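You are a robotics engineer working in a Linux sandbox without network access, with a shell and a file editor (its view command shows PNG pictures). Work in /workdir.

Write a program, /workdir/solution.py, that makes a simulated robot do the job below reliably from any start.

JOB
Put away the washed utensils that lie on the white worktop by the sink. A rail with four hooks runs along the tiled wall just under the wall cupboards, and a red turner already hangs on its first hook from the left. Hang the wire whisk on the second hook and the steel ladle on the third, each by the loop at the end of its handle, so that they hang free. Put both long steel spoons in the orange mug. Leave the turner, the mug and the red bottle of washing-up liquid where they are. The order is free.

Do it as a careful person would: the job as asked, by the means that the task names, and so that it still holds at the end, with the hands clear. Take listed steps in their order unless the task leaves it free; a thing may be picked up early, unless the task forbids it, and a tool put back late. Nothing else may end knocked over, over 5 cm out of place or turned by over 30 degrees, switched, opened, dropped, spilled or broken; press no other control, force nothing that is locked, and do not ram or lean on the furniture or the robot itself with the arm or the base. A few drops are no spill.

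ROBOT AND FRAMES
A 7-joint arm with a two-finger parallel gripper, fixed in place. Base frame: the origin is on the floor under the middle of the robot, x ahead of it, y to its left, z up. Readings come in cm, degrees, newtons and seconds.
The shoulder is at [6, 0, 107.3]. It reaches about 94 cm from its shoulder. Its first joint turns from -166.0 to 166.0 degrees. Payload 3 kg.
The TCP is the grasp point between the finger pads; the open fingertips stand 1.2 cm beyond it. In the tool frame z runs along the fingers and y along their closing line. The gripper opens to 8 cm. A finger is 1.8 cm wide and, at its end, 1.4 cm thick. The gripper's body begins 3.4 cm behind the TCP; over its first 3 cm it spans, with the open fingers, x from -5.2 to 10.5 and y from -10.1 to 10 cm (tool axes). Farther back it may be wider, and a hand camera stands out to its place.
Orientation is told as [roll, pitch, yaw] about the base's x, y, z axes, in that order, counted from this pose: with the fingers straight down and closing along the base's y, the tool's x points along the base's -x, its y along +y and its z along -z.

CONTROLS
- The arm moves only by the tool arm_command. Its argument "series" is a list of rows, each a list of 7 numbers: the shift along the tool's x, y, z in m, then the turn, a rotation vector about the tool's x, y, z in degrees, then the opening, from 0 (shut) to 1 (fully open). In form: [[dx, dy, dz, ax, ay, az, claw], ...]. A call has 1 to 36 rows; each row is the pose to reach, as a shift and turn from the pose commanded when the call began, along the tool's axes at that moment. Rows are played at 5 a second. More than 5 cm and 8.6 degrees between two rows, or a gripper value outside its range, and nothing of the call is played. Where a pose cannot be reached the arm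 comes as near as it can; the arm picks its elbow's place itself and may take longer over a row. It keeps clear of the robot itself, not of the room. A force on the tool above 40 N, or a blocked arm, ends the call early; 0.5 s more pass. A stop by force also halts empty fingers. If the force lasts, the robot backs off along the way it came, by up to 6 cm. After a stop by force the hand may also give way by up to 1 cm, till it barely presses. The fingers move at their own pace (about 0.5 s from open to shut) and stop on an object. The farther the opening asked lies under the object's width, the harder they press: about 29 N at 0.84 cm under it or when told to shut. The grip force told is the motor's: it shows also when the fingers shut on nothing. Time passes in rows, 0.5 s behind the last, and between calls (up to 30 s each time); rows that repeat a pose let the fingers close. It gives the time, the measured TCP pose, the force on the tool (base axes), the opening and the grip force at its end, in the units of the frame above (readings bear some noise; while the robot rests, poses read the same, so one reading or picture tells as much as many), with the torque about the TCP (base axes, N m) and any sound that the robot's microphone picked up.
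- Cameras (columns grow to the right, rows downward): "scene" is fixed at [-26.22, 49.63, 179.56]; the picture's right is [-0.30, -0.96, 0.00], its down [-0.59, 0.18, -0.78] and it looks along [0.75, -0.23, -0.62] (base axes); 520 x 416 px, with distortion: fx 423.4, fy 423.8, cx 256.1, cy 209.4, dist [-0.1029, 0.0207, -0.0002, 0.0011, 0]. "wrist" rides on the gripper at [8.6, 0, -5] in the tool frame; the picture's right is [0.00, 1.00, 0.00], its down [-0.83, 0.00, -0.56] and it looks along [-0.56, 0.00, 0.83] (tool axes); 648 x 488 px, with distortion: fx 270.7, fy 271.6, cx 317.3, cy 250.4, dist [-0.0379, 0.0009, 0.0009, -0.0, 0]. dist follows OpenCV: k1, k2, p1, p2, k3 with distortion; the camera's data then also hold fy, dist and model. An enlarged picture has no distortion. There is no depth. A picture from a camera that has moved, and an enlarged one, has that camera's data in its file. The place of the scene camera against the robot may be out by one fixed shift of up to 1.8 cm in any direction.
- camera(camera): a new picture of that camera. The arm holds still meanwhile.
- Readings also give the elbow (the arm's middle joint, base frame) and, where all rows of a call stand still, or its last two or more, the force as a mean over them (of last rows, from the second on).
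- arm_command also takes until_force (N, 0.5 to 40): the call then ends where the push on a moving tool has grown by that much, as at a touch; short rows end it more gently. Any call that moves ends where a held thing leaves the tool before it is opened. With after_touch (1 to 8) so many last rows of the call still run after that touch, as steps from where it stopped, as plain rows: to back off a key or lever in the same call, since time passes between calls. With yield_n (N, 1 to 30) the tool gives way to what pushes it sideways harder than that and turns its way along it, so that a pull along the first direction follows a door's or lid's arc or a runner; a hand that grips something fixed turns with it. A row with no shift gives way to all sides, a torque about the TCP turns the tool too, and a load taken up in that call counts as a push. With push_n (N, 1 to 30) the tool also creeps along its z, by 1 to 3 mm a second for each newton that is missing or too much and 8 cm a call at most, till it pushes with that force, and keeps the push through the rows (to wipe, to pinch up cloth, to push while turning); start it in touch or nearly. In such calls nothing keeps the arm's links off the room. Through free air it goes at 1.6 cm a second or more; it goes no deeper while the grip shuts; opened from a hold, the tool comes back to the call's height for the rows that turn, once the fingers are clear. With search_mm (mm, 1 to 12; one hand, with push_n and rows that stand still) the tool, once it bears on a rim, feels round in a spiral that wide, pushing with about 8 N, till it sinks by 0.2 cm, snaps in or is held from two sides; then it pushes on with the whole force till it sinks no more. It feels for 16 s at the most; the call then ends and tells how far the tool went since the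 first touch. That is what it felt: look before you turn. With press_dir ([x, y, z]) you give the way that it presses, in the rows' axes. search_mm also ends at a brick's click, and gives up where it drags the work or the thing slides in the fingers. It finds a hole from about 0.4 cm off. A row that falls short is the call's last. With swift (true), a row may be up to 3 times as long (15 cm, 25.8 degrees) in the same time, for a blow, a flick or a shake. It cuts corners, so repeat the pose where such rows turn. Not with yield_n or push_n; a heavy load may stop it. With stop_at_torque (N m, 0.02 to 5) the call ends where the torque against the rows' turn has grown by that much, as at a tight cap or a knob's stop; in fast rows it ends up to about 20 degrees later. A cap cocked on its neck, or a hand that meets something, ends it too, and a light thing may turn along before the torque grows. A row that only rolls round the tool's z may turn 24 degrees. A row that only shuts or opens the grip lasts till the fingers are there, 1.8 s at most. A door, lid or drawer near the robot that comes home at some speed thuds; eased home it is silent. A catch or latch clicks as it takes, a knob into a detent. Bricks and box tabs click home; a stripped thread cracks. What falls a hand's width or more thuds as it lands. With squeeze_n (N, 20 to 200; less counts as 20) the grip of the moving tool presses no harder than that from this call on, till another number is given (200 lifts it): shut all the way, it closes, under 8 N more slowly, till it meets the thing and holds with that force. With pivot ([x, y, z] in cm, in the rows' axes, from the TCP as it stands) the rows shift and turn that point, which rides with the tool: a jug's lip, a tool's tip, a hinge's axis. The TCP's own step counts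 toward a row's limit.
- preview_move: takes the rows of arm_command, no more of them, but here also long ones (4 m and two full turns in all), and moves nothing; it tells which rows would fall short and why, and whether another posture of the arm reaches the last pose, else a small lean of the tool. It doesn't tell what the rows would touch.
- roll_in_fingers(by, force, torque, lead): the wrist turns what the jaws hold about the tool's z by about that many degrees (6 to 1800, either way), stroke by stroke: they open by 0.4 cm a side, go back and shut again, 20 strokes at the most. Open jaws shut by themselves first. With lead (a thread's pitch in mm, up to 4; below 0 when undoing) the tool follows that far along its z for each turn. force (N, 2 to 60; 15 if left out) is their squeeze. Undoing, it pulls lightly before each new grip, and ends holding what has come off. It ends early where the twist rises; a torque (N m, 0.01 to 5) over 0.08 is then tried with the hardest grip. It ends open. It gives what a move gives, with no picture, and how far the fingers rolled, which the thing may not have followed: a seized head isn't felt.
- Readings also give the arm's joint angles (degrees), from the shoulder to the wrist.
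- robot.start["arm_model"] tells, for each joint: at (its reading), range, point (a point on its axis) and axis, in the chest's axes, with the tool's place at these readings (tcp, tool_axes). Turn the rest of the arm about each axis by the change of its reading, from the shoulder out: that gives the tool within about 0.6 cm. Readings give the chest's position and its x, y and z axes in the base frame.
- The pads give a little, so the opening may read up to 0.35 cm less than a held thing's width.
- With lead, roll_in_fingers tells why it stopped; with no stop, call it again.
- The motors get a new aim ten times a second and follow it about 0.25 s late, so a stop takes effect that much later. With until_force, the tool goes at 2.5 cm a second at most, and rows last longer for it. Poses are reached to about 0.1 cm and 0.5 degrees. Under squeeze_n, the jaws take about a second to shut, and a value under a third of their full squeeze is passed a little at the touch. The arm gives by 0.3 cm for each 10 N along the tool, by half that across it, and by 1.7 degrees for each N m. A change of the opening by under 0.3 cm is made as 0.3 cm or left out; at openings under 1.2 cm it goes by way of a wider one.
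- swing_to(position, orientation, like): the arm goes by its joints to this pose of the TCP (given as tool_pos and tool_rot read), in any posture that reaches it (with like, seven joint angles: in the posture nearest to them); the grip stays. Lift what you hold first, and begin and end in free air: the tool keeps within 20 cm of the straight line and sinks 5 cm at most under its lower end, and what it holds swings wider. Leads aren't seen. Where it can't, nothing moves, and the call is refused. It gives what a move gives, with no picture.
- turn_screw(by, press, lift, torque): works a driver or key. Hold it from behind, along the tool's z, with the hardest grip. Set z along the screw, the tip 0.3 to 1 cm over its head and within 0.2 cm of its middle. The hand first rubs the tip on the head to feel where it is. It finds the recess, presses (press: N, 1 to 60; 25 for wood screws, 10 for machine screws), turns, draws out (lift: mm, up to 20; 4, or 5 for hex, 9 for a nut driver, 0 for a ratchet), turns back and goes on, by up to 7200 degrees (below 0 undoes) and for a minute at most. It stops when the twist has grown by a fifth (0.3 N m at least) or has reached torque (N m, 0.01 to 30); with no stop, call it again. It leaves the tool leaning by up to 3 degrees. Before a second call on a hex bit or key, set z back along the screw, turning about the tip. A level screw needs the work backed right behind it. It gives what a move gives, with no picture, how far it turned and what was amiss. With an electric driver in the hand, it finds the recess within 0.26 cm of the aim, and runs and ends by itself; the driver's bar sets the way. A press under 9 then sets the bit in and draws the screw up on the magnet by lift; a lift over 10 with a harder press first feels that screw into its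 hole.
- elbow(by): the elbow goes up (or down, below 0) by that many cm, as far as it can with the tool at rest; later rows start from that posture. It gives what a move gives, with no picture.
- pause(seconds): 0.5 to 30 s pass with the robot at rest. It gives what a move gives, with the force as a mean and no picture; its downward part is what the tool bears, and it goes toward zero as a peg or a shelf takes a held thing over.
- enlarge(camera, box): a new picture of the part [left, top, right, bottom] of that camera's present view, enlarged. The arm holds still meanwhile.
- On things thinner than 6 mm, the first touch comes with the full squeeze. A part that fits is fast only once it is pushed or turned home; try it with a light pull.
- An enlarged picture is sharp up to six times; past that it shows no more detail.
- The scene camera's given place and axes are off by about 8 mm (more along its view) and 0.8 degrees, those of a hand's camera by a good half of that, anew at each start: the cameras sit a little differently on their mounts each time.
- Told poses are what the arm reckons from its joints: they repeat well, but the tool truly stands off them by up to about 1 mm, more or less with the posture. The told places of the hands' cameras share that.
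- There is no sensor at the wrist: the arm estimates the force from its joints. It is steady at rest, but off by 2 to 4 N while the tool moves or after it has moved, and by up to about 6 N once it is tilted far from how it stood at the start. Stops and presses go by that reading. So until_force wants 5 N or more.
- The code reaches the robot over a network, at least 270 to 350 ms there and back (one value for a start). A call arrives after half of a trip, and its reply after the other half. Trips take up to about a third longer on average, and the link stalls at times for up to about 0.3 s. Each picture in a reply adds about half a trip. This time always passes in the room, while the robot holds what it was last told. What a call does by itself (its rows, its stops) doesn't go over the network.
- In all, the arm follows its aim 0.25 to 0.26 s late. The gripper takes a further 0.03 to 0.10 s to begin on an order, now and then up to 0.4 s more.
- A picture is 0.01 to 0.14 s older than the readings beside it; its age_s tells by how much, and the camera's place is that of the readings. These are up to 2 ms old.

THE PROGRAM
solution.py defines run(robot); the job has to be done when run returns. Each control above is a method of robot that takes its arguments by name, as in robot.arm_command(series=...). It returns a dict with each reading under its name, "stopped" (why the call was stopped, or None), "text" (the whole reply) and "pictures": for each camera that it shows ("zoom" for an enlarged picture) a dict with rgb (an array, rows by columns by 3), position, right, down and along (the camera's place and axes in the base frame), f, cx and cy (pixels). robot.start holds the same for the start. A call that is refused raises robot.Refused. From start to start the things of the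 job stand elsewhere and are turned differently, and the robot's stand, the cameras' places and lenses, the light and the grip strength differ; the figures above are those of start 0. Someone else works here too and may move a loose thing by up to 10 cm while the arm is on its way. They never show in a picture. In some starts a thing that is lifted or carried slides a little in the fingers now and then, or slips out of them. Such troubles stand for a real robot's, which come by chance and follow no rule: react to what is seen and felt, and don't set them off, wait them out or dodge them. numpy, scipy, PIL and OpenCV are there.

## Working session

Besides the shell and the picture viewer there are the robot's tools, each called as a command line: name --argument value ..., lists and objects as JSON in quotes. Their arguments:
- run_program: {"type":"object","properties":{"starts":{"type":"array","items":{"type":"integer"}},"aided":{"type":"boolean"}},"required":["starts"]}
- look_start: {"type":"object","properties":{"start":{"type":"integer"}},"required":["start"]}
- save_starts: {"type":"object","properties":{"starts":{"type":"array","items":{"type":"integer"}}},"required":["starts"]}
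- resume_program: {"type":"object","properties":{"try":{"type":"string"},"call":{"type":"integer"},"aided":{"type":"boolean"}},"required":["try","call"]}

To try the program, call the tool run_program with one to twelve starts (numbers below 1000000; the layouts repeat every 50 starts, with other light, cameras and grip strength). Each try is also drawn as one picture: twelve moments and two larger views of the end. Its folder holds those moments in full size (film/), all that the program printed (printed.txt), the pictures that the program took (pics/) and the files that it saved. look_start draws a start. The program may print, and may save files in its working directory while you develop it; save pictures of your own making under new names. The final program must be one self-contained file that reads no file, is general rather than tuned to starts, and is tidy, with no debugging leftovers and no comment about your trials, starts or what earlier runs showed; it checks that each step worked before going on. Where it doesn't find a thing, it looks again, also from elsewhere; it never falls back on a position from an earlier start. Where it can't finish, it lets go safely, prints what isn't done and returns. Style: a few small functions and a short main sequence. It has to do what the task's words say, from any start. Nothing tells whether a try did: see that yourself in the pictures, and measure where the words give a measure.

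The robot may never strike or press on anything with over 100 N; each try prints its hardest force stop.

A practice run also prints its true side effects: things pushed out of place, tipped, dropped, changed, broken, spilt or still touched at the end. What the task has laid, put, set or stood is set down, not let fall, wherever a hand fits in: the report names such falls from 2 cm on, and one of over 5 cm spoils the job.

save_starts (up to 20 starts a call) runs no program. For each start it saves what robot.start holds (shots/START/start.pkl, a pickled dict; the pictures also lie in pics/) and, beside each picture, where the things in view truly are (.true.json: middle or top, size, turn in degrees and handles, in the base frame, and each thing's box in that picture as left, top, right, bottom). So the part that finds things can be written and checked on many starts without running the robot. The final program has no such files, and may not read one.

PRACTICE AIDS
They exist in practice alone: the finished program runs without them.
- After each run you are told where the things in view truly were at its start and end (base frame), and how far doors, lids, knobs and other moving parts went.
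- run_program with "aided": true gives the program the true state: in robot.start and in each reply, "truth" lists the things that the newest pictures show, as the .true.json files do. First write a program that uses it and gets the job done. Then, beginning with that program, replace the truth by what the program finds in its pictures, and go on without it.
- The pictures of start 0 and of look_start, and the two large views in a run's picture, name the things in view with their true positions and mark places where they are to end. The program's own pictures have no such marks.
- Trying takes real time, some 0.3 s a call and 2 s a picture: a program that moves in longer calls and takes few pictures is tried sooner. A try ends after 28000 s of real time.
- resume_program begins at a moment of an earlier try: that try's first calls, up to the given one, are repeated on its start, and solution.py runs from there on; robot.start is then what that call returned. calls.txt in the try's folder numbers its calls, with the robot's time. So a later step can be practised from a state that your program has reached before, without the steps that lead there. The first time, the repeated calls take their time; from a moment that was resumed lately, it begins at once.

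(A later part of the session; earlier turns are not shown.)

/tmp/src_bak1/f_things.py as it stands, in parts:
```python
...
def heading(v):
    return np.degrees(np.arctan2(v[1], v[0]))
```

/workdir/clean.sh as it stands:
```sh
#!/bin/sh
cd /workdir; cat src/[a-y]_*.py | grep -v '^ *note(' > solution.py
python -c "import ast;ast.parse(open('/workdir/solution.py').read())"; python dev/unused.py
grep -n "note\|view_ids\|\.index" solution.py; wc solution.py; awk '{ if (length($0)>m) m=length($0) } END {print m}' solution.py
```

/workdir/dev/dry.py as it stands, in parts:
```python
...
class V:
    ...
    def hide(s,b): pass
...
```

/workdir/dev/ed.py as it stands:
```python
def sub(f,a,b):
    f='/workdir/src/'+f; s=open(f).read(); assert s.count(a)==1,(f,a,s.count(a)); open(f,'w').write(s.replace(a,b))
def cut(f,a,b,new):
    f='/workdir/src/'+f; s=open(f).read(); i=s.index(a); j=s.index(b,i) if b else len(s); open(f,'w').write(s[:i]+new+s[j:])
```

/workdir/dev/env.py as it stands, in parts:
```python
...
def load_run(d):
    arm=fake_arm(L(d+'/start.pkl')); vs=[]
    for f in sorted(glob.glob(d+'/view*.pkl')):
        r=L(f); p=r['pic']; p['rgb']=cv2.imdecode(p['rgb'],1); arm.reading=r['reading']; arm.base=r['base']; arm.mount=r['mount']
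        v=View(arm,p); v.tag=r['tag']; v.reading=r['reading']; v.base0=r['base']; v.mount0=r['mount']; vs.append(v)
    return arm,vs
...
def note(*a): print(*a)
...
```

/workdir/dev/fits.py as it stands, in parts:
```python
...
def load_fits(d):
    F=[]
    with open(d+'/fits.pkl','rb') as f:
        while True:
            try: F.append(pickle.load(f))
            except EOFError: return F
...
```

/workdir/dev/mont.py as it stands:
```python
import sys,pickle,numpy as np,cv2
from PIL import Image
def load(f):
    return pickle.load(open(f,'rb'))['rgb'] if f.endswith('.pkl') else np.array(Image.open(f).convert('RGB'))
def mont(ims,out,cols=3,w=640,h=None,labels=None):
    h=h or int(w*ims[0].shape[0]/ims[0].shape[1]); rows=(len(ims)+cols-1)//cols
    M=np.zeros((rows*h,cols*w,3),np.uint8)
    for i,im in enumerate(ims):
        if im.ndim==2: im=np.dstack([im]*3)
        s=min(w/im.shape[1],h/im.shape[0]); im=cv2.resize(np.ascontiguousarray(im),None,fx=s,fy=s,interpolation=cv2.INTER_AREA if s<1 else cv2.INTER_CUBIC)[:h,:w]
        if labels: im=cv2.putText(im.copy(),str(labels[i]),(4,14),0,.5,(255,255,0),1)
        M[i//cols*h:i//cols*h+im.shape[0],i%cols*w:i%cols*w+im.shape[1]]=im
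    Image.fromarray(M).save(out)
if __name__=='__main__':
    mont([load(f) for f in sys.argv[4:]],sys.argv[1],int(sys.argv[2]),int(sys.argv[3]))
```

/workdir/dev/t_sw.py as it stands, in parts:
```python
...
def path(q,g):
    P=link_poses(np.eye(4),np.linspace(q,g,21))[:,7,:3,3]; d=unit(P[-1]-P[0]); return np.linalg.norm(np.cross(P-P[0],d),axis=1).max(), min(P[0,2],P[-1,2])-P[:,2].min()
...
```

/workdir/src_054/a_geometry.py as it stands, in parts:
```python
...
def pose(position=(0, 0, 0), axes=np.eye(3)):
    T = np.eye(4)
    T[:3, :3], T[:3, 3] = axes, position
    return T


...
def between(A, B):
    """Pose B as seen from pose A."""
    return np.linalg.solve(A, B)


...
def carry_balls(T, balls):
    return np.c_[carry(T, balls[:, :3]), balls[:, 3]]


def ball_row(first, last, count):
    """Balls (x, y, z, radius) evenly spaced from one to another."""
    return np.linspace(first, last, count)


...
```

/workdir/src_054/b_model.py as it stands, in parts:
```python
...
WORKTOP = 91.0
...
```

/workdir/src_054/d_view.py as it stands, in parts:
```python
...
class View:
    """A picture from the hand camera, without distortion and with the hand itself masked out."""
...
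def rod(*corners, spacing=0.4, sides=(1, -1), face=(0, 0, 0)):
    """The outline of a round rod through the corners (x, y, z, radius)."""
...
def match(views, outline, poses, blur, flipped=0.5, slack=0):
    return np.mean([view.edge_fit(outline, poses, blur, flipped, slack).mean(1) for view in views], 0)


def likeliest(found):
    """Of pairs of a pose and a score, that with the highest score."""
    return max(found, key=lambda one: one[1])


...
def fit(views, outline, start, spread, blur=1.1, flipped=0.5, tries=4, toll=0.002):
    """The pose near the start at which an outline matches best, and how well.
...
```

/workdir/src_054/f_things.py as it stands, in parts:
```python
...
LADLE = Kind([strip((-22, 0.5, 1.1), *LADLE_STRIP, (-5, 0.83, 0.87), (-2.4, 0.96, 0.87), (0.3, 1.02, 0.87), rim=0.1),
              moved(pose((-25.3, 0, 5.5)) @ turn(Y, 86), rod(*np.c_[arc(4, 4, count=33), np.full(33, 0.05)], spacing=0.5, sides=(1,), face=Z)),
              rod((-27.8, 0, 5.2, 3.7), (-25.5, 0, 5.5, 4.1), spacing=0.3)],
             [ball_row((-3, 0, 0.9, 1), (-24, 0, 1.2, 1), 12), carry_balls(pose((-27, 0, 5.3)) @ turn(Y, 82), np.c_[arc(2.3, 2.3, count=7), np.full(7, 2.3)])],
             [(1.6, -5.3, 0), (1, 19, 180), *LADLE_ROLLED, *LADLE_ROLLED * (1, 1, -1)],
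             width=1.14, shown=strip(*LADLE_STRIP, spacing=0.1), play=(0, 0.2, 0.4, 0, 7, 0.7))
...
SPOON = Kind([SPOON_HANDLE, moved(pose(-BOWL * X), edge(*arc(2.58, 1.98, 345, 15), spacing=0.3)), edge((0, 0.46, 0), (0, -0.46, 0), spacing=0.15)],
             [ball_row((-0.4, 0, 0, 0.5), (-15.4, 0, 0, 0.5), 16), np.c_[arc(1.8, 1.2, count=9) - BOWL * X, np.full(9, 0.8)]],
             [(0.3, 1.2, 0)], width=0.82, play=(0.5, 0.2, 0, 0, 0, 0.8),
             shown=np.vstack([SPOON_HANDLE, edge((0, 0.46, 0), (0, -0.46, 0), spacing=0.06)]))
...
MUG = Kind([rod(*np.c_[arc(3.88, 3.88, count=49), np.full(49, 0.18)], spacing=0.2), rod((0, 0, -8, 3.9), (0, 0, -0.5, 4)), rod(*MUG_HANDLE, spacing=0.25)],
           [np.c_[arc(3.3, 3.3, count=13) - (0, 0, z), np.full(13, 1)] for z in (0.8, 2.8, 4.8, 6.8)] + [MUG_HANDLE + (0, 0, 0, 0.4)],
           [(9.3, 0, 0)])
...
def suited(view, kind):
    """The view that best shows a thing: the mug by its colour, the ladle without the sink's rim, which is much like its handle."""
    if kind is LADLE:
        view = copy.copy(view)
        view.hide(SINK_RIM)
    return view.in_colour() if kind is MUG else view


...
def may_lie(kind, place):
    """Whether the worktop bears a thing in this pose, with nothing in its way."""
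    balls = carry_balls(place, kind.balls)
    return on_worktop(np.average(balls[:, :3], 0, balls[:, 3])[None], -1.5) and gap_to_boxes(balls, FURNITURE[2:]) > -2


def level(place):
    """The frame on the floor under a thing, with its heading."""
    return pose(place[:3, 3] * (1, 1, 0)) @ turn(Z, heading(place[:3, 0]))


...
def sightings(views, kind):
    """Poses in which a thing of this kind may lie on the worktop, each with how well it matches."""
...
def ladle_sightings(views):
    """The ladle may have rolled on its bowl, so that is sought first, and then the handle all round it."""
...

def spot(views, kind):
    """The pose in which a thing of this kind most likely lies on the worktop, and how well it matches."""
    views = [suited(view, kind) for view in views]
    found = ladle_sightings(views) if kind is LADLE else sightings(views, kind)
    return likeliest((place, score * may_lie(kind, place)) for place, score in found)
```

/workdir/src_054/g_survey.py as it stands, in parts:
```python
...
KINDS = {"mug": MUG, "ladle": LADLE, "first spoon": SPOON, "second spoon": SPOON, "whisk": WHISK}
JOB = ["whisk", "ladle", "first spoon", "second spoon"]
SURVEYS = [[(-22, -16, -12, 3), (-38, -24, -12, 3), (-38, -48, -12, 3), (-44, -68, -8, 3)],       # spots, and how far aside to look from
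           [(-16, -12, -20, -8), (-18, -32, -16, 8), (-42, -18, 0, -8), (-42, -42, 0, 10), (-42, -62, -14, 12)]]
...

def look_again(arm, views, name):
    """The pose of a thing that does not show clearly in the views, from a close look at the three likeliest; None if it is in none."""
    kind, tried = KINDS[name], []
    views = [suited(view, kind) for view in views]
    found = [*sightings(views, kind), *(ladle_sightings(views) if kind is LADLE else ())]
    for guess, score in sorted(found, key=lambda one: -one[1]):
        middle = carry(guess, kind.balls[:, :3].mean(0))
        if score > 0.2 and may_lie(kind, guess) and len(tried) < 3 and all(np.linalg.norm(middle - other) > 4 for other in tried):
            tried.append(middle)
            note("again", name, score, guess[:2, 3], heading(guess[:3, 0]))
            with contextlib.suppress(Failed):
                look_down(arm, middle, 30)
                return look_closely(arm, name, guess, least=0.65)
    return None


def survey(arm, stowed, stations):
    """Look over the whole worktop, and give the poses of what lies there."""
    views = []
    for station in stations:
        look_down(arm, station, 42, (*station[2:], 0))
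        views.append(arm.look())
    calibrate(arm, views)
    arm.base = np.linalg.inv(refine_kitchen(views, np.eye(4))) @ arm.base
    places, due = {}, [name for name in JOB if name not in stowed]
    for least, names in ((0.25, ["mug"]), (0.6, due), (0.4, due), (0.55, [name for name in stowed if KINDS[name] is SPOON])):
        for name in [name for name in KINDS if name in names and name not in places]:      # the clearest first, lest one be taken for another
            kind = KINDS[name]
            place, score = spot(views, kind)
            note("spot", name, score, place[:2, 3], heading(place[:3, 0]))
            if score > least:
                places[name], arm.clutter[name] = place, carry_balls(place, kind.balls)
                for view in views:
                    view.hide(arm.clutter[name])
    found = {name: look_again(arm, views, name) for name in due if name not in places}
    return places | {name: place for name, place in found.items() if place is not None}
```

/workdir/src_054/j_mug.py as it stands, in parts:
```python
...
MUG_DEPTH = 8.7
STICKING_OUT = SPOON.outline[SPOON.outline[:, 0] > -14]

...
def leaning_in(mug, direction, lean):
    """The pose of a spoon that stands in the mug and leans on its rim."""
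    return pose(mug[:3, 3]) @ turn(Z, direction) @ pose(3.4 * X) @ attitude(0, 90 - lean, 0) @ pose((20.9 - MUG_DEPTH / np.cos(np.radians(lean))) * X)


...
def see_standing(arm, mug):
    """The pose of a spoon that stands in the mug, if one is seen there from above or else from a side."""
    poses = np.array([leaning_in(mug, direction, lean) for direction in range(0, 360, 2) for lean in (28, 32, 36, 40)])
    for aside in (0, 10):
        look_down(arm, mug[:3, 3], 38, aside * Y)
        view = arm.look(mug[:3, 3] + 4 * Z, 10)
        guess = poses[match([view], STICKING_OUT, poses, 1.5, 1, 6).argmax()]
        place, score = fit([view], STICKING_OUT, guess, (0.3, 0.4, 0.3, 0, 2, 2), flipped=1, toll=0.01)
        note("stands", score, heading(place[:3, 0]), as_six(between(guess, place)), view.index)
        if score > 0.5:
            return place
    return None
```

View /workdir/v/a1.png

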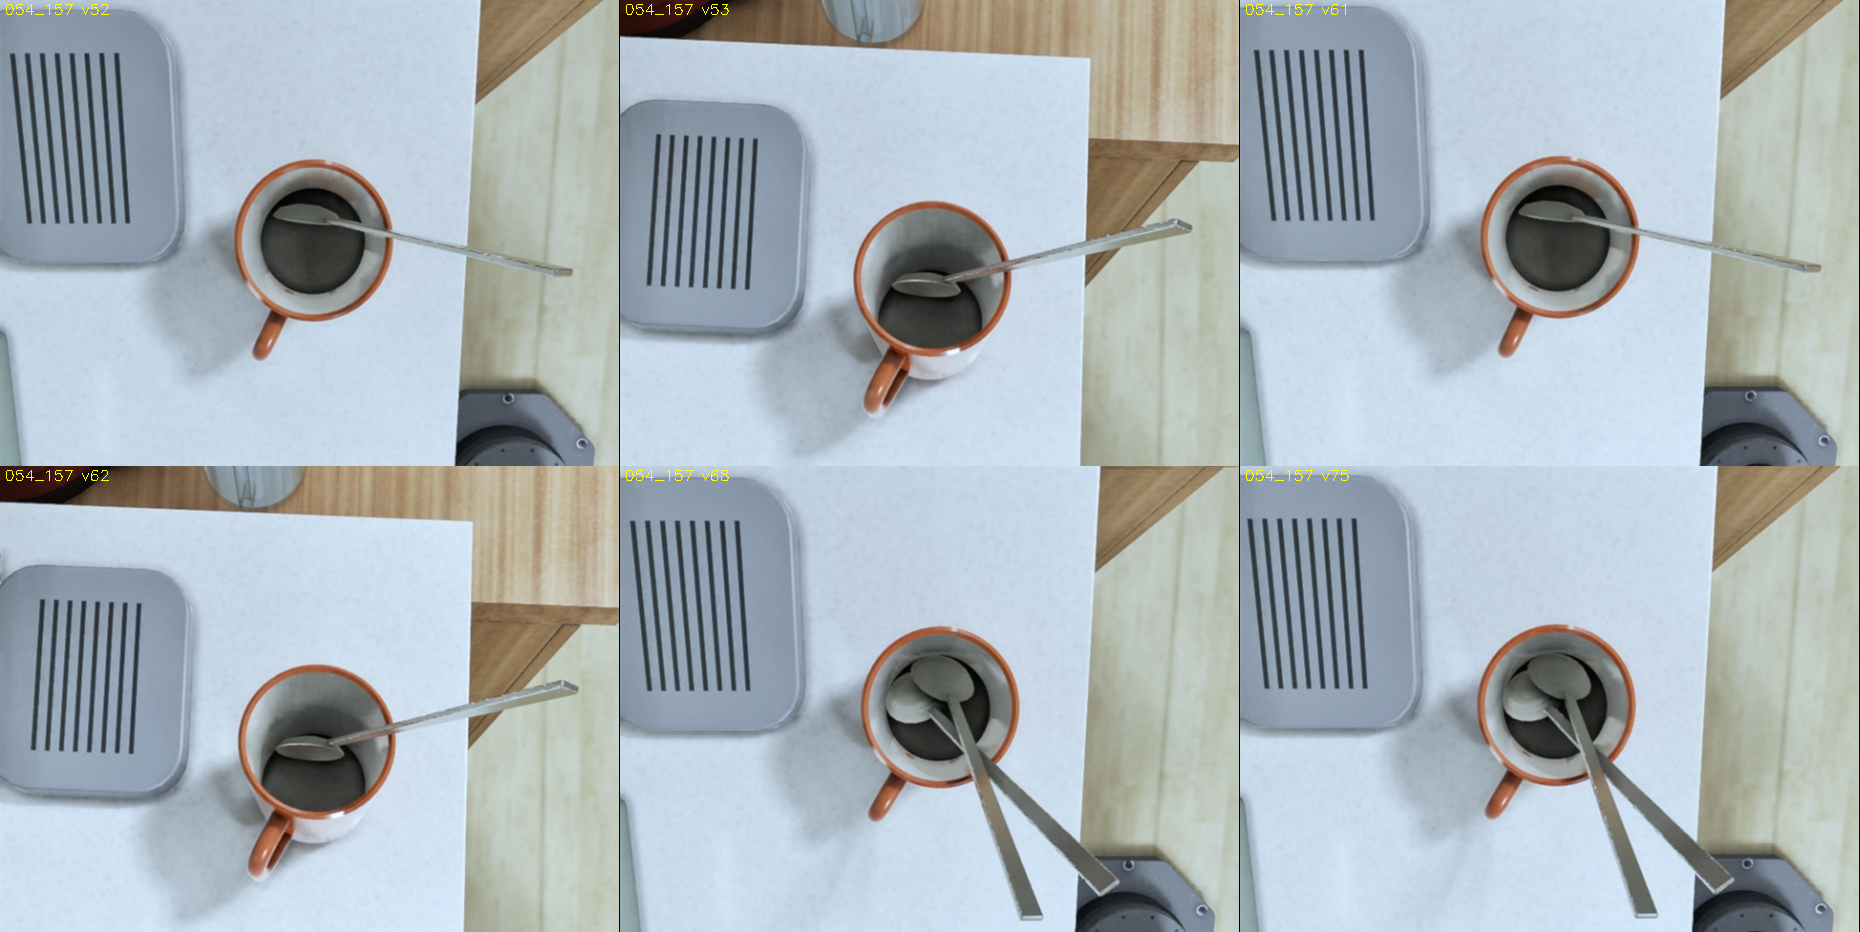

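View /workdir/v/a.png

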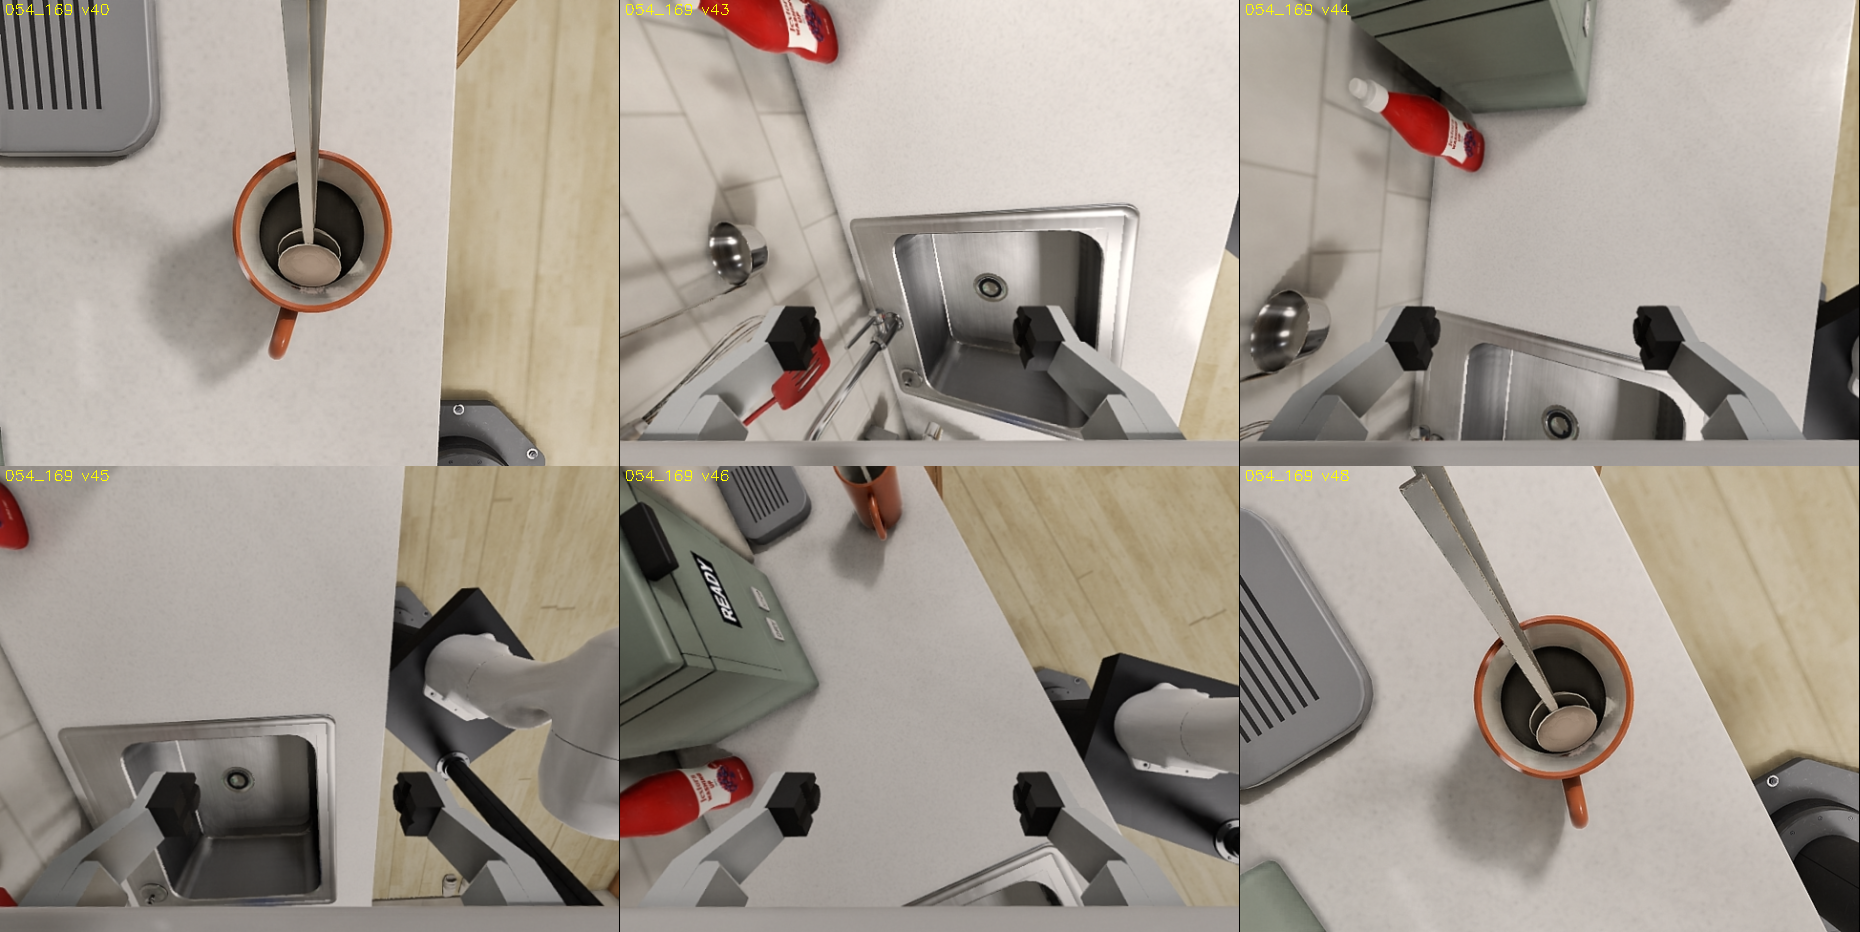

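```bash
cd /workdir/dev; cat env.py; cat t_v.py | head -30; cat ed.py
```

```text
import sys,glob,pickle,json,time,types
sys.path.insert(0,'/workdir/dev')
from mont import mont
for _f in sorted(glob.glob('/workdir/src/[a-y]_*.py')): exec(compile(open(_f).read(),_f,'exec'))
np.set_printoptions(precision=2,suppress=True,linewidth=200)
def L(f): return pickle.load(open(f,'rb'))
def things0(s):
    T={}
    for c in ('scene','wrist'):
        for t in json.load(open(f'/workdir/shots/{s}/pics/000_{c}.true.json'))['things']:
            T[(t['name'],tuple(t.get('centre',[0])))]=t
    return list(T.values())
def true_kitchen(ts):
    for t in ts:
        if 'hook' in t['name'] and 'top' in t:
            K=pose((*t['top'][:2],0))@turn(Z,t['yaw']+90)
            return K@pose(10*Y) if 'third' in t['name'] else K
def fake_arm(start): return Arm(types.SimpleNamespace(start=start))
def draw(view,outline,T,im=None,col=(0,255,0),rad=1):
    im=np.clip(view.rgb,0,255).astype(np.uint8) if im is None else im
    P=carry(T,outline[:,:3]); t=outline[:,3:6]@T[:3,:3].T
    P=P+unit(np.cross(t,P-view.pose[:3,3]))*outline[:,6:7]
    for p in view.project(P)[0]:
        if np.abs(p).max()<3000: cv2.circle(im,(int(p[0]*16),int(p[1]*16)),int(rad*16),col,-1,cv2.LINE_AA,4)
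    return im
def load_run(d):
    arm=fake_arm(L(d+'/start.pkl')); vs=[]
    for f in sorted(glob.glob(d+'/view*.pkl')):
        r=L(f); p=r['pic']; p['rgb']=cv2.imdecode(p['rgb'],1); arm.reading=r['reading']; arm.base=r['base']; arm.mount=r['mount']
        v=View(arm,p); v.tag=r['tag']; v.reading=r['reading']; v.base0=r['base']; v.mount0=r['mount']; vs.append(v)
    return arm,vs
def rectv(view,T,xr,yr,ppc=60,gain=1,grid=1):
    xs=np.arange(xr[0],xr[1],1/ppc); ys=np.arange(yr[1],yr[0],-1/ppc)
    P=carry(T,np.stack([*np.meshgrid(xs,ys),np.zeros((len(ys),len(xs)))],-1))
    im=np.clip(view.sample(view.rgb,P)*float(gain),0,255).astype(np.uint8); ov=im.copy()
    if grid:
      for x in np.arange(np.ceil(xr[0]/grid)*grid,xr[1],grid):
        A=int(round((x-xr[0])*ppc)); cv2.line(ov,(A,0),(A,im.shape[0]),(0,255,255),1)
        for o in (im,ov): cv2.putText(o,'%g'%x,(A+2,12),0,.4,(255,0,0),1)
      for y in np.arange(np.ceil(yr[0]/grid)*grid,yr[1],grid):
        B=int(round((yr[1]-y)*ppc)); cv2.line(ov,(0,B),(im.shape[1],B),(0,255,255),1)
        for o in (im,ov): cv2.putText(o,'%g'%y,(2,B-2),0,.4,(255,0,0),1)
    return cv2.addWeighted(im,.7,ov,.3,0)
def note(*a): print(*a)
def view_ids(v): return ''
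from fits import *
# usage: cols width run:spec ...   spec = vN (view) or N (fit on view N, last one)
ims=[];lab=[];cache={}
for a in sys.argv[3:]:
    r,specs=a.split(':'); d=glob.glob('../runs/'+r.replace('_','_start'))[0]
    if d not in cache: cache[d]=(*load_run(d),load_fits(d))
    arm,vs,F=cache[d]
    for sp in specs.split(','):
        if sp[0]=='v': ims.append(np.uint8(np.clip(vs[int(sp[1:])].rgb,0,255))); lab.append(r+' '+sp); continue
        i=int(sp.rstrip('c')); f=[f for f in F if i in f['ids']][-1]
        ims.append(overlay(arm,vs,f,i,30*(sp[-1]=='c'))); lab.append('%s %s v%d %.2f'%(r,f['by'],i,f['score']))
mont(ims,'/workdir/v/a.png',int(sys.argv[1]),int(sys.argv[2]),int(int(sys.argv[2])*.753),labels=lab)
def sub(f,a,b):
    f='/workdir/src/'+f; s=open(f).read(); assert s.count(a)==1,(f,a,s.count(a)); open(f,'w').write(s.replace(a,b))
def cut(f,a,b,new):
    f='/workdir/src/'+f; s=open(f).read(); i=s.index(a); j=s.index(b,i) if b else len(s); open(f,'w').write(s[:i]+new+s[j:])
```

```bash
cd /workdir; grep -h " stands " runs/05[234]_*/log.txt | awk '{print $3}' | sort -n | tr '\n' ' '; echo; grep -H " stands 0\.[0-5]" runs/04[58]_*/log.txt runs/05[234]_*/log.txt | cut -c1-140
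```

```text
0.22 0.29 0.32 0.41 0.44 0.55 0.56 0.61 0.66 0.67 0.68 0.69 0.71 0.72 0.74 0.76 0.76 0.76 0.76 0.77 0.78 0.80 0.80 0.81 0.82 0.82 0.82 0.83 0.85 0.86 0.86 0.86 0.87 0.87 0.88 0.88 0.88 0.89 0.89 0.90 0.90 0.90 0.91 0.91 0.92 0.92 0.92 0.92 0.92 0.93 0.93 0.93 0.93 0.93 0.93 0.94 0.94 0.94 0.94 0.94 0.95 0.95 0.95 0.96 0.96 0.97 0.97 0.97 0.97 0.97 0.98 0.98 0.98 0.98 0.98 0.99 0.99 0.99 0.99 0.99 1.00 1.00 1.00 1.00 1.00 1.00 1.01 1.01 1.02 1.02 1.02 1.02 1.02 1.02 1.02 1.02 1.02 1.03 1.03 1.04 1.04 1.04 1.05 1.05 1.05 1.05 1.06 1.07 1.09 1.09 1.09 1.09 1.10 1.10 1.10 1.11 1.12 1.12 1.13 1.13 1.13 1.13 1.14 1.14 1.14 1.15 1.15 1.15 1.15 1.15 1.15 1.16 1.16 1.16 1.16 1.19 1.19 1.19 1.20 1.20 1.20 1.21 1.21 1.21 1.21 1.24 1.25 1.26 1.31 
runs/052_start122/log.txt:[543/1263] stands 0.29 -169.62 [-0.15 -0.31 -0.   -0.   -0.96 -7.38] 48
runs/052_start132/log.txt:[471/1038] stands 0.55 -88.45 [0.03 0.32 0.53 0.   1.62 1.03] 40
runs/052_start132/log.txt:[540/1162] stands 0.56 -88.61 [-0.04 -0.06  0.18 -0.    1.8  -0.4 ] 48
runs/054_start157/log.txt:[630/1242] stands 0.32 166.12 [ 0.3  -0.12 -0.03  0.    1.4  -6.04] 52
runs/054_start157/log.txt:[633/1249] stands 0.44 176.17 [-0.23 -0.33 -0.18  0.    3.36 -4.01] 53
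runs/054_start157/log.txt:[704/1387] stands 0.22 175.80 [-0.56  0.01  0.47  0.   -0.29 -2.21] 61
runs/054_start157/log.txt:[708/1394] stands 0.41 174.40 [ 0.27 -0.2  -0.36  0.    0.72 -4.97] 62
```

```bash
cd /workdir/dev; cat fits.py | head -20; cat > t_stand.py <<'E'
from fits import *
import os
from multiprocessing import Pool
def job(d):
    arm,vs=load_run(d); F=load_fits(d); out=[]; mug=None
    for f in F:
        if f['by']=='settle' and len(f['outline'])==len(MUG.outline) and f['score']>.3:
            mid=f['T']; mug=mid@between(level(MUG.rests[0])@pose(MUG.outline[:,:3].mean(0)*(1,1,0)+WORKTOP*Z),MUG.rests[0]); mugs=mug if f['k'].get('tries',4)==4 else None
            if mugs is not None: M=mugs
        if f['by']=='see_standing':
            v=vs[f['ids'][0]]; arm.base=f['base']; arm.mount=f['mount']
            poses=np.array([leaning_in(M,direction,lean) for direction in range(0,360,2) for lean in (28,32,36,40)])
            row=[]
            for neg in (0,1):
                if neg:
                    v=copy.copy(v); v.hide(carry_balls(f['T'],ball_row((2,0,0,2.2),(-16,0,0,1.5),20)))
                for o in (STICKING_OUT,rod((-14,0,0,.15),(0,0,0,.15),spacing=.5),rod((-14,0,0,.2),(0,0,0,.28),spacing=.5)):
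                    g=poses[match([v],o,poses,1.5,1,6).argmax()]
                    row.append(fit([v],o,g,(0.3,0.4,0.3,0,2,2),flipped=1,toll=0.01)[1])
            out.append('%s v%d %.2f %s'%(os.path.basename(d),f['ids'][0],f['score'],np.array(row)))
    return out
if __name__=='__main__':
    ds=['../runs/054_start157','../runs/052_start122','../runs/052_start132','../runs/054_start169','../runs/054_start171','../runs/054_start163','../runs/054_start158','../runs/054_start160']
    with Pool(4) as p:
        for o in p.imap(job,ds): print('\n'.join(o))
E
timeout 550 ./py t_stand.py
```

```text
from env import *
def load_fits(d):
    F=[]
    with open(d+'/fits.pkl','rb') as f:
        while True:
            try: F.append(pickle.load(f))
            except EOFError: return F
def overlay(arm,vs,f,i,crop=None):
    arm.base,arm.mount=f['base'],f['mount']; v=vs[i].in_hand() if f['riding'] else vs[i]
    im=draw(v,f['outline'],f['start'],col=(255,0,0),rad=.7); im=draw(v,f['outline'],f['T'],im,rad=.9)
    if crop:
        p=v.project(carry(f['T'],f['outline'][:,:3]))[0]; lo=np.clip(p.min(0)-crop,0,None).astype(int); hi=(p.max(0)+crop).astype(int)
        if (hi>lo+5).all() and lo[0]<im.shape[1]-5 and lo[1]<im.shape[0]-5: im=im[lo[1]:hi[1],lo[0]:hi[0]]
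    return im
if __name__=='__main__':
    d=sys.argv[1]; arm,vs=load_run(d); F=load_fits(d)
    if len(sys.argv)==2:
        for k,f in enumerate(F):
            if len(f['ids'])>1 or f['by'] not in('settle','refine_kitchen') or f['ids'][0]>3: print(k,f['by'],f['ids'],'%.2f'%f['score'],as_six(between(f['start'],f['T'])))
    else:
054_start157 v52 0.32 [0.27 0.68 0.4  0.21 0.19 0.13]
054_start157 v53 0.44 [0.43 0.7  0.62 0.49 0.64 0.68]
054_start157 v61 0.22 [0.28 0.72 0.5  0.24 0.22 0.15]
054_start157 v62 0.41 [0.42 0.71 0.69 0.51 0.69 0.6 ]
054_start157 v68 0.97 [0.91 0.65 0.77 0.23 0.22 0.15]
054_start157 v75 0.98 [0.97 0.65 0.72 0.14 0.24 0.25]
054_start157 v84 0.86 [0.81 0.72 0.78 0.26 0.2  0.18]
054_start157 v91 0.74 [0.83 0.69 0.82 0.23 0.22 0.16]
054_start157 v101 0.99 [0.99 0.62 0.75 0.2  0.18 0.15]
052_start122 v48 0.29 [0.28 0.55 0.69 0.31 0.2  0.28]
052_start122 v49 0.99 [0.99 0.64 0.54 0.25 0.25 0.22]
052_start122 v55 1.05 [1.05 0.79 0.81 0.83 0.66 0.89]
052_start122 v62 1.05 [1.02 0.6  0.79 0.75 0.65 0.96]
052_start132 v34 1.02 [1.01 0.71 0.75 0.19 0.19 0.04]
052_start132 v40 0.55 [0.53 0.64 0.57 0.14 0.18 0.12]
052_start132 v48 0.56 [0.59 0.65 0.57 0.13 0.06 0.05]
054_start169 v34 1.15 [1.15 0.72 0.8  0.2  0.18 0.17]
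054_start169 v40 0.69 [0.69 0.9  0.94 0.22 0.18 0.19]
054_start169 v48 0.94 [0.96 0.95 0.92 0.24 0.19 0.24]
054_start169 v56 0.95 [0.98 0.96 1.09 0.23 0.19 0.18]
054_start169 v67 0.76 [0.68 0.88 0.99 0.22 0.17 0.18]
054_start169 v75 0.86 [0.83 0.95 1.06 0.22 0.16 0.18]
054_start169 v86 0.91 [0.88 0.94 1.04 0.2  0.2  0.23]
054_start171 v34 1.10 [1.1  0.71 0.74 0.26 0.13 0.12]
054_start171 v41 0.80 [0.61 0.64 0.65 0.29 0.15 0.17]
054_start171 v49 0.77 [0.6  0.63 0.59 0.28 0.21 0.18]
054_start163 v36 1.01 [1.   0.43 0.69 0.27 0.17 0.23]
054_start163 v43 0.99 [0.99 0.77 0.81 0.24 0.17 0.2 ]
054_start163 v51 1.02 [0.99 0.72 0.59 0.24 0.2  0.2 ]
054_start158 v34 0.86 [0.83 0.65 0.68 0.39 0.3  0.38]
054_start158 v46 0.76 [0.89 0.63 0.66 0.38 0.23 0.4 ]
054_start158 v52 0.93 [0.89 1.01 0.79 0.38 0.25 0.38]
054_start158 v59 0.82 [0.91 0.99 0.83 0.35 0.25 0.37]
054_start160 v48 1.10 [1.1  0.77 0.73 0.24 0.31 0.27]
054_start160 v55 0.72 [0.72 0.83 0.73 0.22 0.26 0.28]
054_start160 v62 0.68 [0.67 0.71 0.68 0.23 0.22 0.26]
```

```bash
cd /workdir; grep -h -A1 " close .* spoon" runs/05[234]_*/log.txt | grep close | awk '{print $5}' | sort -n | awk '{a[NR]=$1} END {print NR; for(i=1;i<=40;i++) printf "%s ", a[i]; print "...", a[int(NR/2)]}'; grep -h " spot .* spoon" runs/05[234]_*/log.txt | awk '{printf "%.1f\n",$5}' | sort -n | uniq -c; grep -n "spot(" dev/dry.py
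```

```text
216
0.09 0.10 0.14 0.15 0.19 0.27 0.32 0.34 0.40 0.41 0.42 0.46 0.47 0.47 0.48 0.49 0.56 0.57 0.59 0.60 0.61 0.62 0.62 0.62 0.62 0.62 0.62 0.64 0.64 0.66 0.67 0.67 0.68 0.68 0.68 0.69 0.69 0.70 0.70 0.70 ... 0.85
     26 0.0
     14 0.1
     37 0.2
     22 0.3
     43 0.4
      4 0.5
     14 0.6
     30 0.7
     73 0.8
     64 0.9
     16 1.0
      1 1.1
```

```bash
cd /workdir/dev; cat > e2.py <<'E'
from ed import *
cut('f_things.py','def spot(views, kind):',None,'''def spot(views, kind, least):
    """The pose in which a thing of this kind most likely lies on the worktop; None if it does not match that well."""
    views = [suited(view, kind) for view in views]
    found = ladle_sightings(views) if kind is LADLE else sightings(views, kind)
    place, score = likeliest((place, score * may_lie(kind, place)) for place, score in found)
    note("spot", [name for name in KINDS if KINDS[name] is kind][0].split()[-1], score, place[:2, 3], heading(place[:3, 0]))
    return place if score > least else None
''')
sub('g_survey.py','def look_again(arm, views, name):','def look_again(arm, views, name, least):')
sub('g_survey.py','if score > 0.2 and may_lie','if score > least and may_lie')
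sub('g_survey.py','guess, least=0.65)','guess, least=0.5 if score > 0.5 else 0.65)')
sub('g_survey.py','''and give the poses of what lies there."""''','''and give the poses of what lies there.  The clearest come first, lest one be taken for another."""''')
cut('g_survey.py','    for least, names in',None,'''    spoons = [name for name in stowed if KINDS[name] is SPOON]         # one may have fallen out of the mug
    for names, least, closely in ((["mug"], 0.25, False), (due, 0.6, False), (due, 0.4, False), (due, 0.2, True), (spoons, 0.5, True)):
        for name in [name for name in KINDS if name in names and name not in places]:
            place = look_again(arm, views, name, least) if closely else spot(views, KINDS[name], least)
            if place is not None:
                places[name], arm.clutter[name] = place, carry_balls(place, KINDS[name].balls)
                for view in views:
                    view.hide(arm.clutter[name])
    return places
''')
sub('j_mug.py','STICKING_OUT = SPOON.outline[SPOON.outline[:, 0] > -14]','STICKING_OUT = [SPOON.outline[SPOON.outline[:, 0] > -14], rod((-14, 0, 0, 0.15), (0, 0, 0, 0.15), spacing=0.5)]    # a handle, flat and edge on')
cut('j_mug.py','        guess = poses[match','        if score > 0.5:','''        guesses = [(outline, poses[match([view], outline, poses, 1.5, 1, 6).argmax()]) for outline in STICKING_OUT]
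        place, score = likeliest(fit([view], *guess, (0.3, 0.4, 0.3, 0, 2, 2), flipped=1, toll=0.01) for guess in guesses)
        note("stands", score, heading(place[:3, 0]), view.index)
''')
E
./py e2.py; cat dry.py | sed -n 1,200p
```

```text
"""Kinematic dry run with true perception: python dry.py first last [shake] [mix]"""
from env import *
import env, os
G=env.__dict__
B=L('bases.pkl')
def truth_pose(base,t):
    n=t['name']; c=carry(base,t['centre']); yaw=t['yaw']+heading(base[:3,0])
    if n=='long spoon': yaw+=-90 if SPOON_SIGN else 90
    return c,yaw
def scene(s):
    import t_find
    arm=fake_arm(L(f'/workdir/shots/{s}/start.pkl')); base=B[s]; P={}; ts=things0(s); K=true_kitchen(ts)
    if K is not None: base=np.linalg.inv(K)
    for t in ts:
        if t['name'] in t_find.KINDS:
            n=t['name'] if 'spoon' not in t['name'] else 'first spoon' if 'first spoon' not in P else 'second spoon'
            P[n]=level(t_find.truth_pose(base,t))@KINDS[n].rests[0]
        if t['name']=='mug': P['mug']=base@pose((*t['centre'][:2],100.3))@turn(Z,t['yaw'])@pose((-1.95,0,0))
    return base,P
if not os.path.exists('scenes.pkl'): pickle.dump([scene(s) for s in range(40)],open('scenes.pkl','wb'))
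SC=L('scenes.pkl')
class Refused(Exception): pass
class Fake:
    Refused=Refused
    def __init__(s,start,base,P):
        s.start=start; s.base=base; s.P=P; s.q=np.array(start['joint angles'],float); s.w=8; s.hold=None; s.worst={}; s.n=0; s.hung={}; s.inmug=[]; s.log=[]; s.carried={}
    def T(s): return link_poses(np.eye(4),s.q)[0,7]
    def read(s,stopped=None):
        T=s.T(); s.n+=1
        return dict(tool_pos=T[:3,3],tool_rot=Rotation.from_matrix(T[:3,:3]@FINGERS_DOWN).as_euler('xyz',degrees=True),gripper_width=s.w,stopped=stopped,ft_force=0,grip_force=30,time_s=0,**{'joint angles':s.q.copy()})
    def who(s):
        f=sys._getframe(2); out=[]
        while f:
            if f.f_code.co_name not in("approach","move","swing",'travel','<genexpr>','arm_command','release','face','look_down'): out.append(f.f_code.co_name)
            f=f.f_back
        return out[0]
    def audit(s,qs):
        a=s.arm.emptied(); a.base=s.base; w=s.who()
        skip=[s.hold and s.hold[0],s.busy]+[n for n in HOOK_BALLS if w in('lower_loop','leaving_by','thread_whisk','thread_ladle','hang','come_to_hook')]+s.inmug*(w=='stand_in_mug')
        a.clutter={n:carry_balls(T,KINDS[n].balls) for n,T in s.P.items() if n not in skip}|{n:b for n,b in HOOK_BALLS.items() if n not in skip}
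        a.opening=s.w; a.refused=[]
        if s.hold and w!='stand_in_mug': b=KINDS[s.hold[0]].balls; a.load=carry_balls(s.hold[1],b[b[:,0]<-5])
        r=a.room(np.array(qs)).min(); s.worst[w]=min(s.worst.get(w,9),r)
        if r<-1 and VERBOSE: print_('AUDIT',w,r,link_poses(s.base,np.array(qs))[[0,-1],7,:3,3],{n:round(float(gap_to_balls(placed(link_poses(s.base,np.array(qs))[:,7],np.vstack([HAND_BALLS,finger_balls(s.w)])),b).min()),1) for n,b in a.clutter.items() if 'hook' not in n},{n:round(float(gap_to_balls(placed(link_poses(s.base,np.array(qs))[:,7],np.vstack([HAND_BALLS,finger_balls(s.w)])),b).min()),1) for n,b in s.arm.clutter.items() if 'hook' not in n})
    def swing_to(s,position,orientation,like):
        q=np.array(like); s.audit(np.linspace(s.q,q,8)); s.q=q; s.track()
        if s.hold: s.carried.setdefault(s.hold[0],[]).append(carry(s.P[s.hold[0]],(-18 if s.hold[0]=='ladle' else -12,0,0)))
        return s.read()
    def track(s):
        if s.hold: s.P[s.hold[0]]=s.base@s.T()@s.hold[1]
    def arm_command(s,series,until_force=None,push_n=None):
        T0=s.arm.told; w=s.who(); qs=[s.q]; stop=None; before=s.base@s.T()
        for r in series:
            goal=T0@nudge(np.array(r[:6])*(100,100,100,1,1,1))
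            q,ok=solve_joints(np.eye(4),goal,s.q,30)
            if not ok[0]: s.log.append('short in '+w); break
            if w=='thread_ladle' and until_force and carry(s.base@goal@s.hold[1],.75*X)[2]<SEAT+.25: stop='touch'; break
            if w=='lower_loop' and until_force and abs(r[0])>.002 and abs(series[-1][0])>.01 and len(series)>12 and np.hypot(series[-1][0],series[-1][2])>.0125: stop='touch'; break
            s.q=q[0]; qs.append(s.q); s.track()
        s.audit(qs); op=series[-1][6]*8
        if w=="slide_clear" and until_force==14 and abs((s.base@s.T()-before)[2,3])<.3: s.P[s.busy]=s.base@s.T()@np.linalg.inv(before)@s.P[s.busy]
        if op==0 and w=='close_on': s.hold=(s.busy,between(s.base@s.T(),s.P[s.busy]))
        if s.hold and op>KINDS[s.hold[0]].width:
            n=s.hold[0]; s.hold=None; s.busy=n
            if w=='hang': s.hung[n]=1; s.P[n]=pose((0,HOOKS[n],SEAT))@hanging(n,-np.sign(s.P[n][1,2]))
            if w=='stand_in_mug': s.inmug.append(n); s.P[n]=leaning_in(s.P['mug'],heading(s.P[n][:3,0]),36)
        s.w=max(op,KINDS[s.hold[0]].width if s.hold else 0)
        s.audit([s.q])
        return s.read(stop)
R=[None]; print_=print
class V:
    index=0
    def hide(s,b): pass
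Arm.look=lambda s,*a: V()
_init=Arm.__init__
def init(s,robot): _init(s,robot); robot.arm=s; robot.busy=None
Arm.__init__=init
def bearings(arm): arm.base=R[0].base
def survey_(arm,stowed,stations):
    r=R[0]; r.busy=None
    for st in stations: look_down(arm,st,42,(*st[2:],0))
    out={n:T for n,T in r.P.items() if n not in r.hung and n not in r.inmug}
    for n,T in out.items(): arm.clutter[n]=carry_balls(T,KINDS[n].balls)
    return out
def closely(arm,name,place,again=False):
    r=R[0]; T=r.P[name]
    if name!='mug': r.busy=name

    seen=carry(np.linalg.inv(arm.tool@arm.lens),carry(T,KINDS[name].outline[:,:3])); u=seen[:,:2]/seen[:,2:]
    share=((np.abs(u[:,0])<1.15)&(u[:,1]>-.9)&(u[:,1]<.8)).mean()
    if name=="ladle" and not again and not (u[np.argmax(KINDS[name].outline[:,0]),1]>-.84): r.log.append('ladle end out of view %.2f'%u[np.argmax(KINDS[name].outline[:,0]),1])
    if share<.4: r.log.append('%s %.2f in view in %s'%(name,share,sys._getframe(1).f_code.co_name))
    arm.clutter[name]=carry_balls(T,KINDS[name].balls); return T
def fit_(views,outline,start,*a,**k):
    w=sys._getframe(1).f_code.co_name; r=R[0]
    if w=='find_loop': return r.P['whisk'],1
    if w=='<genexpr>':
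        f=sys._getframe(2)
        if f.f_code.co_name=='likeliest': return r.P['whisk'],1
        return start,float(f.f_locals['name'] in r.hung)
    if w=='see_standing': return (r.P[r.inmug[-1]],1) if r.inmug else (start,0)
    return start,1
def note_(*a):
    if a[0] in('FAILED','slide','lay down','refused','lead'): R[0].log.append(' '.join(str(x) for x in a[:2 if a[0]!='lead' else 9]))
    if VERBOSE: print(*a)
G.update(get_bearings=bearings,survey=survey_,look_closely=closely,fit=fit_,see_held=lambda arm: see_held_(arm),note=note_,match=lambda v,o,p,*a:np.zeros(len(p)),print=lambda *a:R[0].log.append(a[0]) if a[0].startswith('Not') else None,ROUNDS=5)
PIV=[float(x) for x in os.environ.get('PIV','0,0').split(',')]
def see_held_(arm):
    r=R[0]; w=sys._getframe(2).f_code.co_name
    if arm.holding=='ladle' and (w=='pick' or w=='come_to_hook' and not r.piv):
        r.piv=w!='pick'; T=turn(Y,PIV[r.piv])@r.hold[1]; r.hold=('ladle',T); take_hold(arm,'ladle',T); r.track()
def shaken(P,rng,names):
    for n in names:
        for _ in range(200):
            a=rng.uniform(0,360); T=pose(turn(Z,a)[:3,0]*rng.uniform(5,10))@P[n]; b=carry_balls(T,KINDS[n].balls)
            if on_worktop(b[:,:3],.5) and gap_to_boxes(b,FURNITURE[2:])>1 and gap_to_balls(b,np.vstack([carry_balls(P[m],KINDS[m].balls) for m in P if m!=n]))>1.5: P[n]=T; break
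VERBOSE=os.environ.get('V')
if __name__=='__main__':
    shake=len(sys.argv)>3 and int(sys.argv[3]); mix=len(sys.argv)>4 and int(sys.argv[4])
    for s in range(int(sys.argv[1]),int(sys.argv[2])):
        rng=np.random.default_rng(s+1000*shake+77*mix); t0=time.time(); G['RANDOM']=np.random.default_rng(0)
        b=(s+mix)%40; P=dict(SC[s][1]); miss=[n for n in KINDS if n not in P]
        for n in miss: P[n]=next(SC[k][1][n] for k in range(40) if n in SC[k][1] and gap_to_balls(carry_balls(SC[k][1][n],KINDS[n].balls),np.vstack([carry_balls(P[m],KINDS[m].balls) for m in P]))>2)
        P['whisk']=P['whisk']@turn(X,17 if not shake else rng.uniform(-60,60))
        if shake: shaken(P,rng,[rng.choice(['whisk','ladle']),rng.choice(['first spoon','second spoon','mug'])])
        if VERBOSE: pickle.dump((P,SC[b][0]),open('lastP.pkl','wb'))
        R[0]=r=Fake(L(f'/workdir/shots/{b}/start.pkl'),SC[b][0],P); G['run'](r)
        print(s,miss or '','%ds %d calls'%(time.time()-t0,r.n),list(r.hung)+r.inmug if len(r.hung)+len(r.inmug)<4 else 'OK',{k:round(v,1) for k,v in r.worst.items() if v<0},r.log,flush=True)
        if os.environ.get('C'): print('    ',' | '.join('%s %d calls ymax %.0f xmin %.0f zmax %.0f end %s'%(n[:6],len(p),np.max(p,0)[1],np.min(p,0)[0],np.max(p,0)[2],p[-1].round()) for n,p in r.carried.items()),flush=True)
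```

```bash
cd /workdir/dev; sed -i "s/        return start,float(f.f_locals\['name'\] in r.hung)/        return start,float(f.f_locals['name'] in r.hung)/; s/if f.f_code.co_name=='likeliest': return r.P\['whisk'\],1/if f.f_code.co_name=='likeliest': return ((r.P[r.inmug[-1]],1) if r.inmug else (start,0)) if sys._getframe(3).f_code.co_name=='see_standing' else (r.P['whisk'],1)/" dry.py
cat > t_sv.py <<'E'
from fits import *
import env
G=env.__dict__; View.index=0
G['look_down']=lambda *a:None
def play(d,ids,f):
    arm,vs=load_run('../runs/'+d); q=[vs[i] for i in ids]; arm.base,arm.mount=q[0].base0,q[0].mount0
    arm.look=lambda *a: q.pop(0); r=f(arm,vs); print(d,'left',len(q)); return r
arm,vs=load_run('../runs/054_start169'); print([(i,v.tag) for i,v in enumerate(vs)][:8],[(i,v.tag) for i,v in enumerate(vs)][40:57])
P=play('054_start169',[43,44,45,46,47,84,84,84,84,84,84][0:0] or [i for i in range(43,48) if vs[i].tag=='survey']+[84]*6,lambda arm,vs:survey(arm,dict.fromkeys(JOB),SURVEYS[0][:sum(vs[i].tag=='survey' for i in range(43,48))])); print(list(P))
P=play('054_start169',[i for i in range(0,8) if vs[i].tag=='survey'],lambda arm,vs:survey(arm,{},SURVEYS[0])); print(list(P))
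mug=pose((-45.54,-72.76,100.3))
print(play('054_start157',[52,53],lambda arm,vs:see_standing(arm,mug)))
E
timeout 500 ./py t_sv.py; timeout 200 ./py dry.py 3 6 | cut -c1-200
```

```text
[(0, 'get_bearings'), (1, 'survey'), (2, 'survey'), (3, 'survey'), (4, 'survey'), (5, 'find_hook'), (6, 'find_hook'), (7, 'look_closely')] [(40, 'see_standing'), (41, 'see_hanging'), (42, 'see_hanging'), (43, 'survey'), (44, 'survey'), (45, 'survey'), (46, 'survey'), (47, 'survey'), (48, 'see_standing'), (49, 'see_hanging'), (50, 'see_hanging'), (51, 'survey'), (52, 'survey'), (53, 'survey'), (54, 'survey'), (55, 'look_closely'), (56, 'see_standing')]
spot mug 0.17776179357942512 [-46.92 -66.37] 73.17336519550909
054_start169 left 7
[]
spot mug 0.7807768485180122 [-46.84 -66.2 ] 73.91112661389867
spot ladle 0.6683028350359853 [-22.1  -24.25] -0.020168338627814236
spot spoon 0.8531036012088773 [-39.44 -28.17] 90.46614101056532
spot spoon 0.8373500564888519 [-50.   -31.51] 93.33411872765562
spot whisk 0.6660375285124838 [-15.91  -9.73] 3.743418724267343
054_start169 left 0
['mug', 'ladle', 'first spoon', 'second spoon', 'whisk']
stands 0.6644209131090087 163.23719739497918 0
054_start157 left 1
[[ -0.45  -0.09   0.89 -53.72]
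 [  0.13  -0.99  -0.03 -71.87]
 [  0.88   0.11   0.46 110.04]
 [  0.     0.     0.     1.  ]]
3  23s 249 calls OK {} ['lead 7', 'lead 7', 'slide second spoon']
4  35s 249 calls OK {} ['lead 7', 'lead 7']
5  29s 256 calls OK {} ['lead 7', 'lead 4', 'slide second spoon']
```

```bash
cd /workdir/dev; sed -i "s/SURVEYS\[0\]\[:sum/SURVEYS[1][:sum/" t_sv.py; timeout 500 ./py t_sv.py | sed -n 2,12p; cd ..; ./clean.sh; rm -rf src_055; cp -r src src_055; cp solution.py dev/clean_candidate_2.py; grep -n "#" solution.py | grep -v "^[0-9]*:# ---" | sed 's/.*#/#/' 
```

```text
spot mug 0.8038842874010795 [-46.86 -66.55] 74.13561141684599
again first spoon 0.5805156523327178 [-44.92 -73.51] 103.0685821619208
close first spoon 0.10854089792285647 [-2.63  0.62 -0.06 -0.05  0.    2.61] 0.0 0
again first spoon 0.5332070329961174 [-40.77 -91.96] -77.53254369533416
close first spoon 0.0805293396115303 [ 0.03  0.06  0.    0.05  0.   -2.15] 0.0 0
again second spoon 0.581260257940624 [-44.93 -73.52] 103.11758003706798
close second spoon 0.10343597084283829 [-2.22 -0.12 -0.05  0.03  0.   -1.55] 0.0 0
again second spoon 0.5281061490958532 [-40.83 -91.67] -77.47181237930941
close second spoon 0.07741716504096985 [ 0.34  0.01  0.01  0.05  0.   -2.37] 0.0 0
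054_start169 left 2
['mug']
[(19, 'close_on'), (19, 'fit'), (19, 'right_ladle'), (19, 'thread_ladle'), (21, 'plan'), (21, 'search'), (21, 'thread_whisk'), (22, 'edge_fit'), (23, 'stand_in_mug'), (27, 'slide_clear')] 134
 1517 10825 82703 solution.py
159
# boxes: lowest corner, highest corner
# handles of the floor units
# wall cupboards
# their handles
# rail
# tap
# second tap and soap
# things beyond the sink
# turner
# bottle
# waste dryer
# the handle of its lid
# water purifier
# its tray
# things on the next table
# the sine of it; farther out the robot picks postures of its own
# between places the hand keeps above all that lies about
# what slips in this box falls a short way, onto the worktop
# the robot's place in the kitchen
# the hand camera's true place, seen from its told one
# balls round each loose thing, by name
# the name of the held thing and its pose in the tool's frame
# balls round it, in the same frame
# postures that the robot would not go to
# the pose last commanded, in the robot's frame
# it is mostly grain then, so four pixels are made one
# the usual one first
# where it is gripped
# the outline that shows in the hand, and the slips that it can tell
# from the end of a spoon's handle to the middle of its bowl
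# spots, and how far aside to look from
# one may have fallen out of the mug
# as the ladle rolls, how far aside
# and up its handle's edge is
# if the whisk is gone, no loop will be found
# fingers that rub on the worktop can jolt the arm to a stop
# the height of a hook's wire at its lowest
# the way up to a hook, backwards
# along it the loop's place is least sure
# here the bent end clears the hook's tip and the handle does not
# on the hook as it is, it may as well swing down by itself
# a handle, flat and edge on
# it is not to be held over the floor
# a finger that opens wider can pin the spoon to the rim
```

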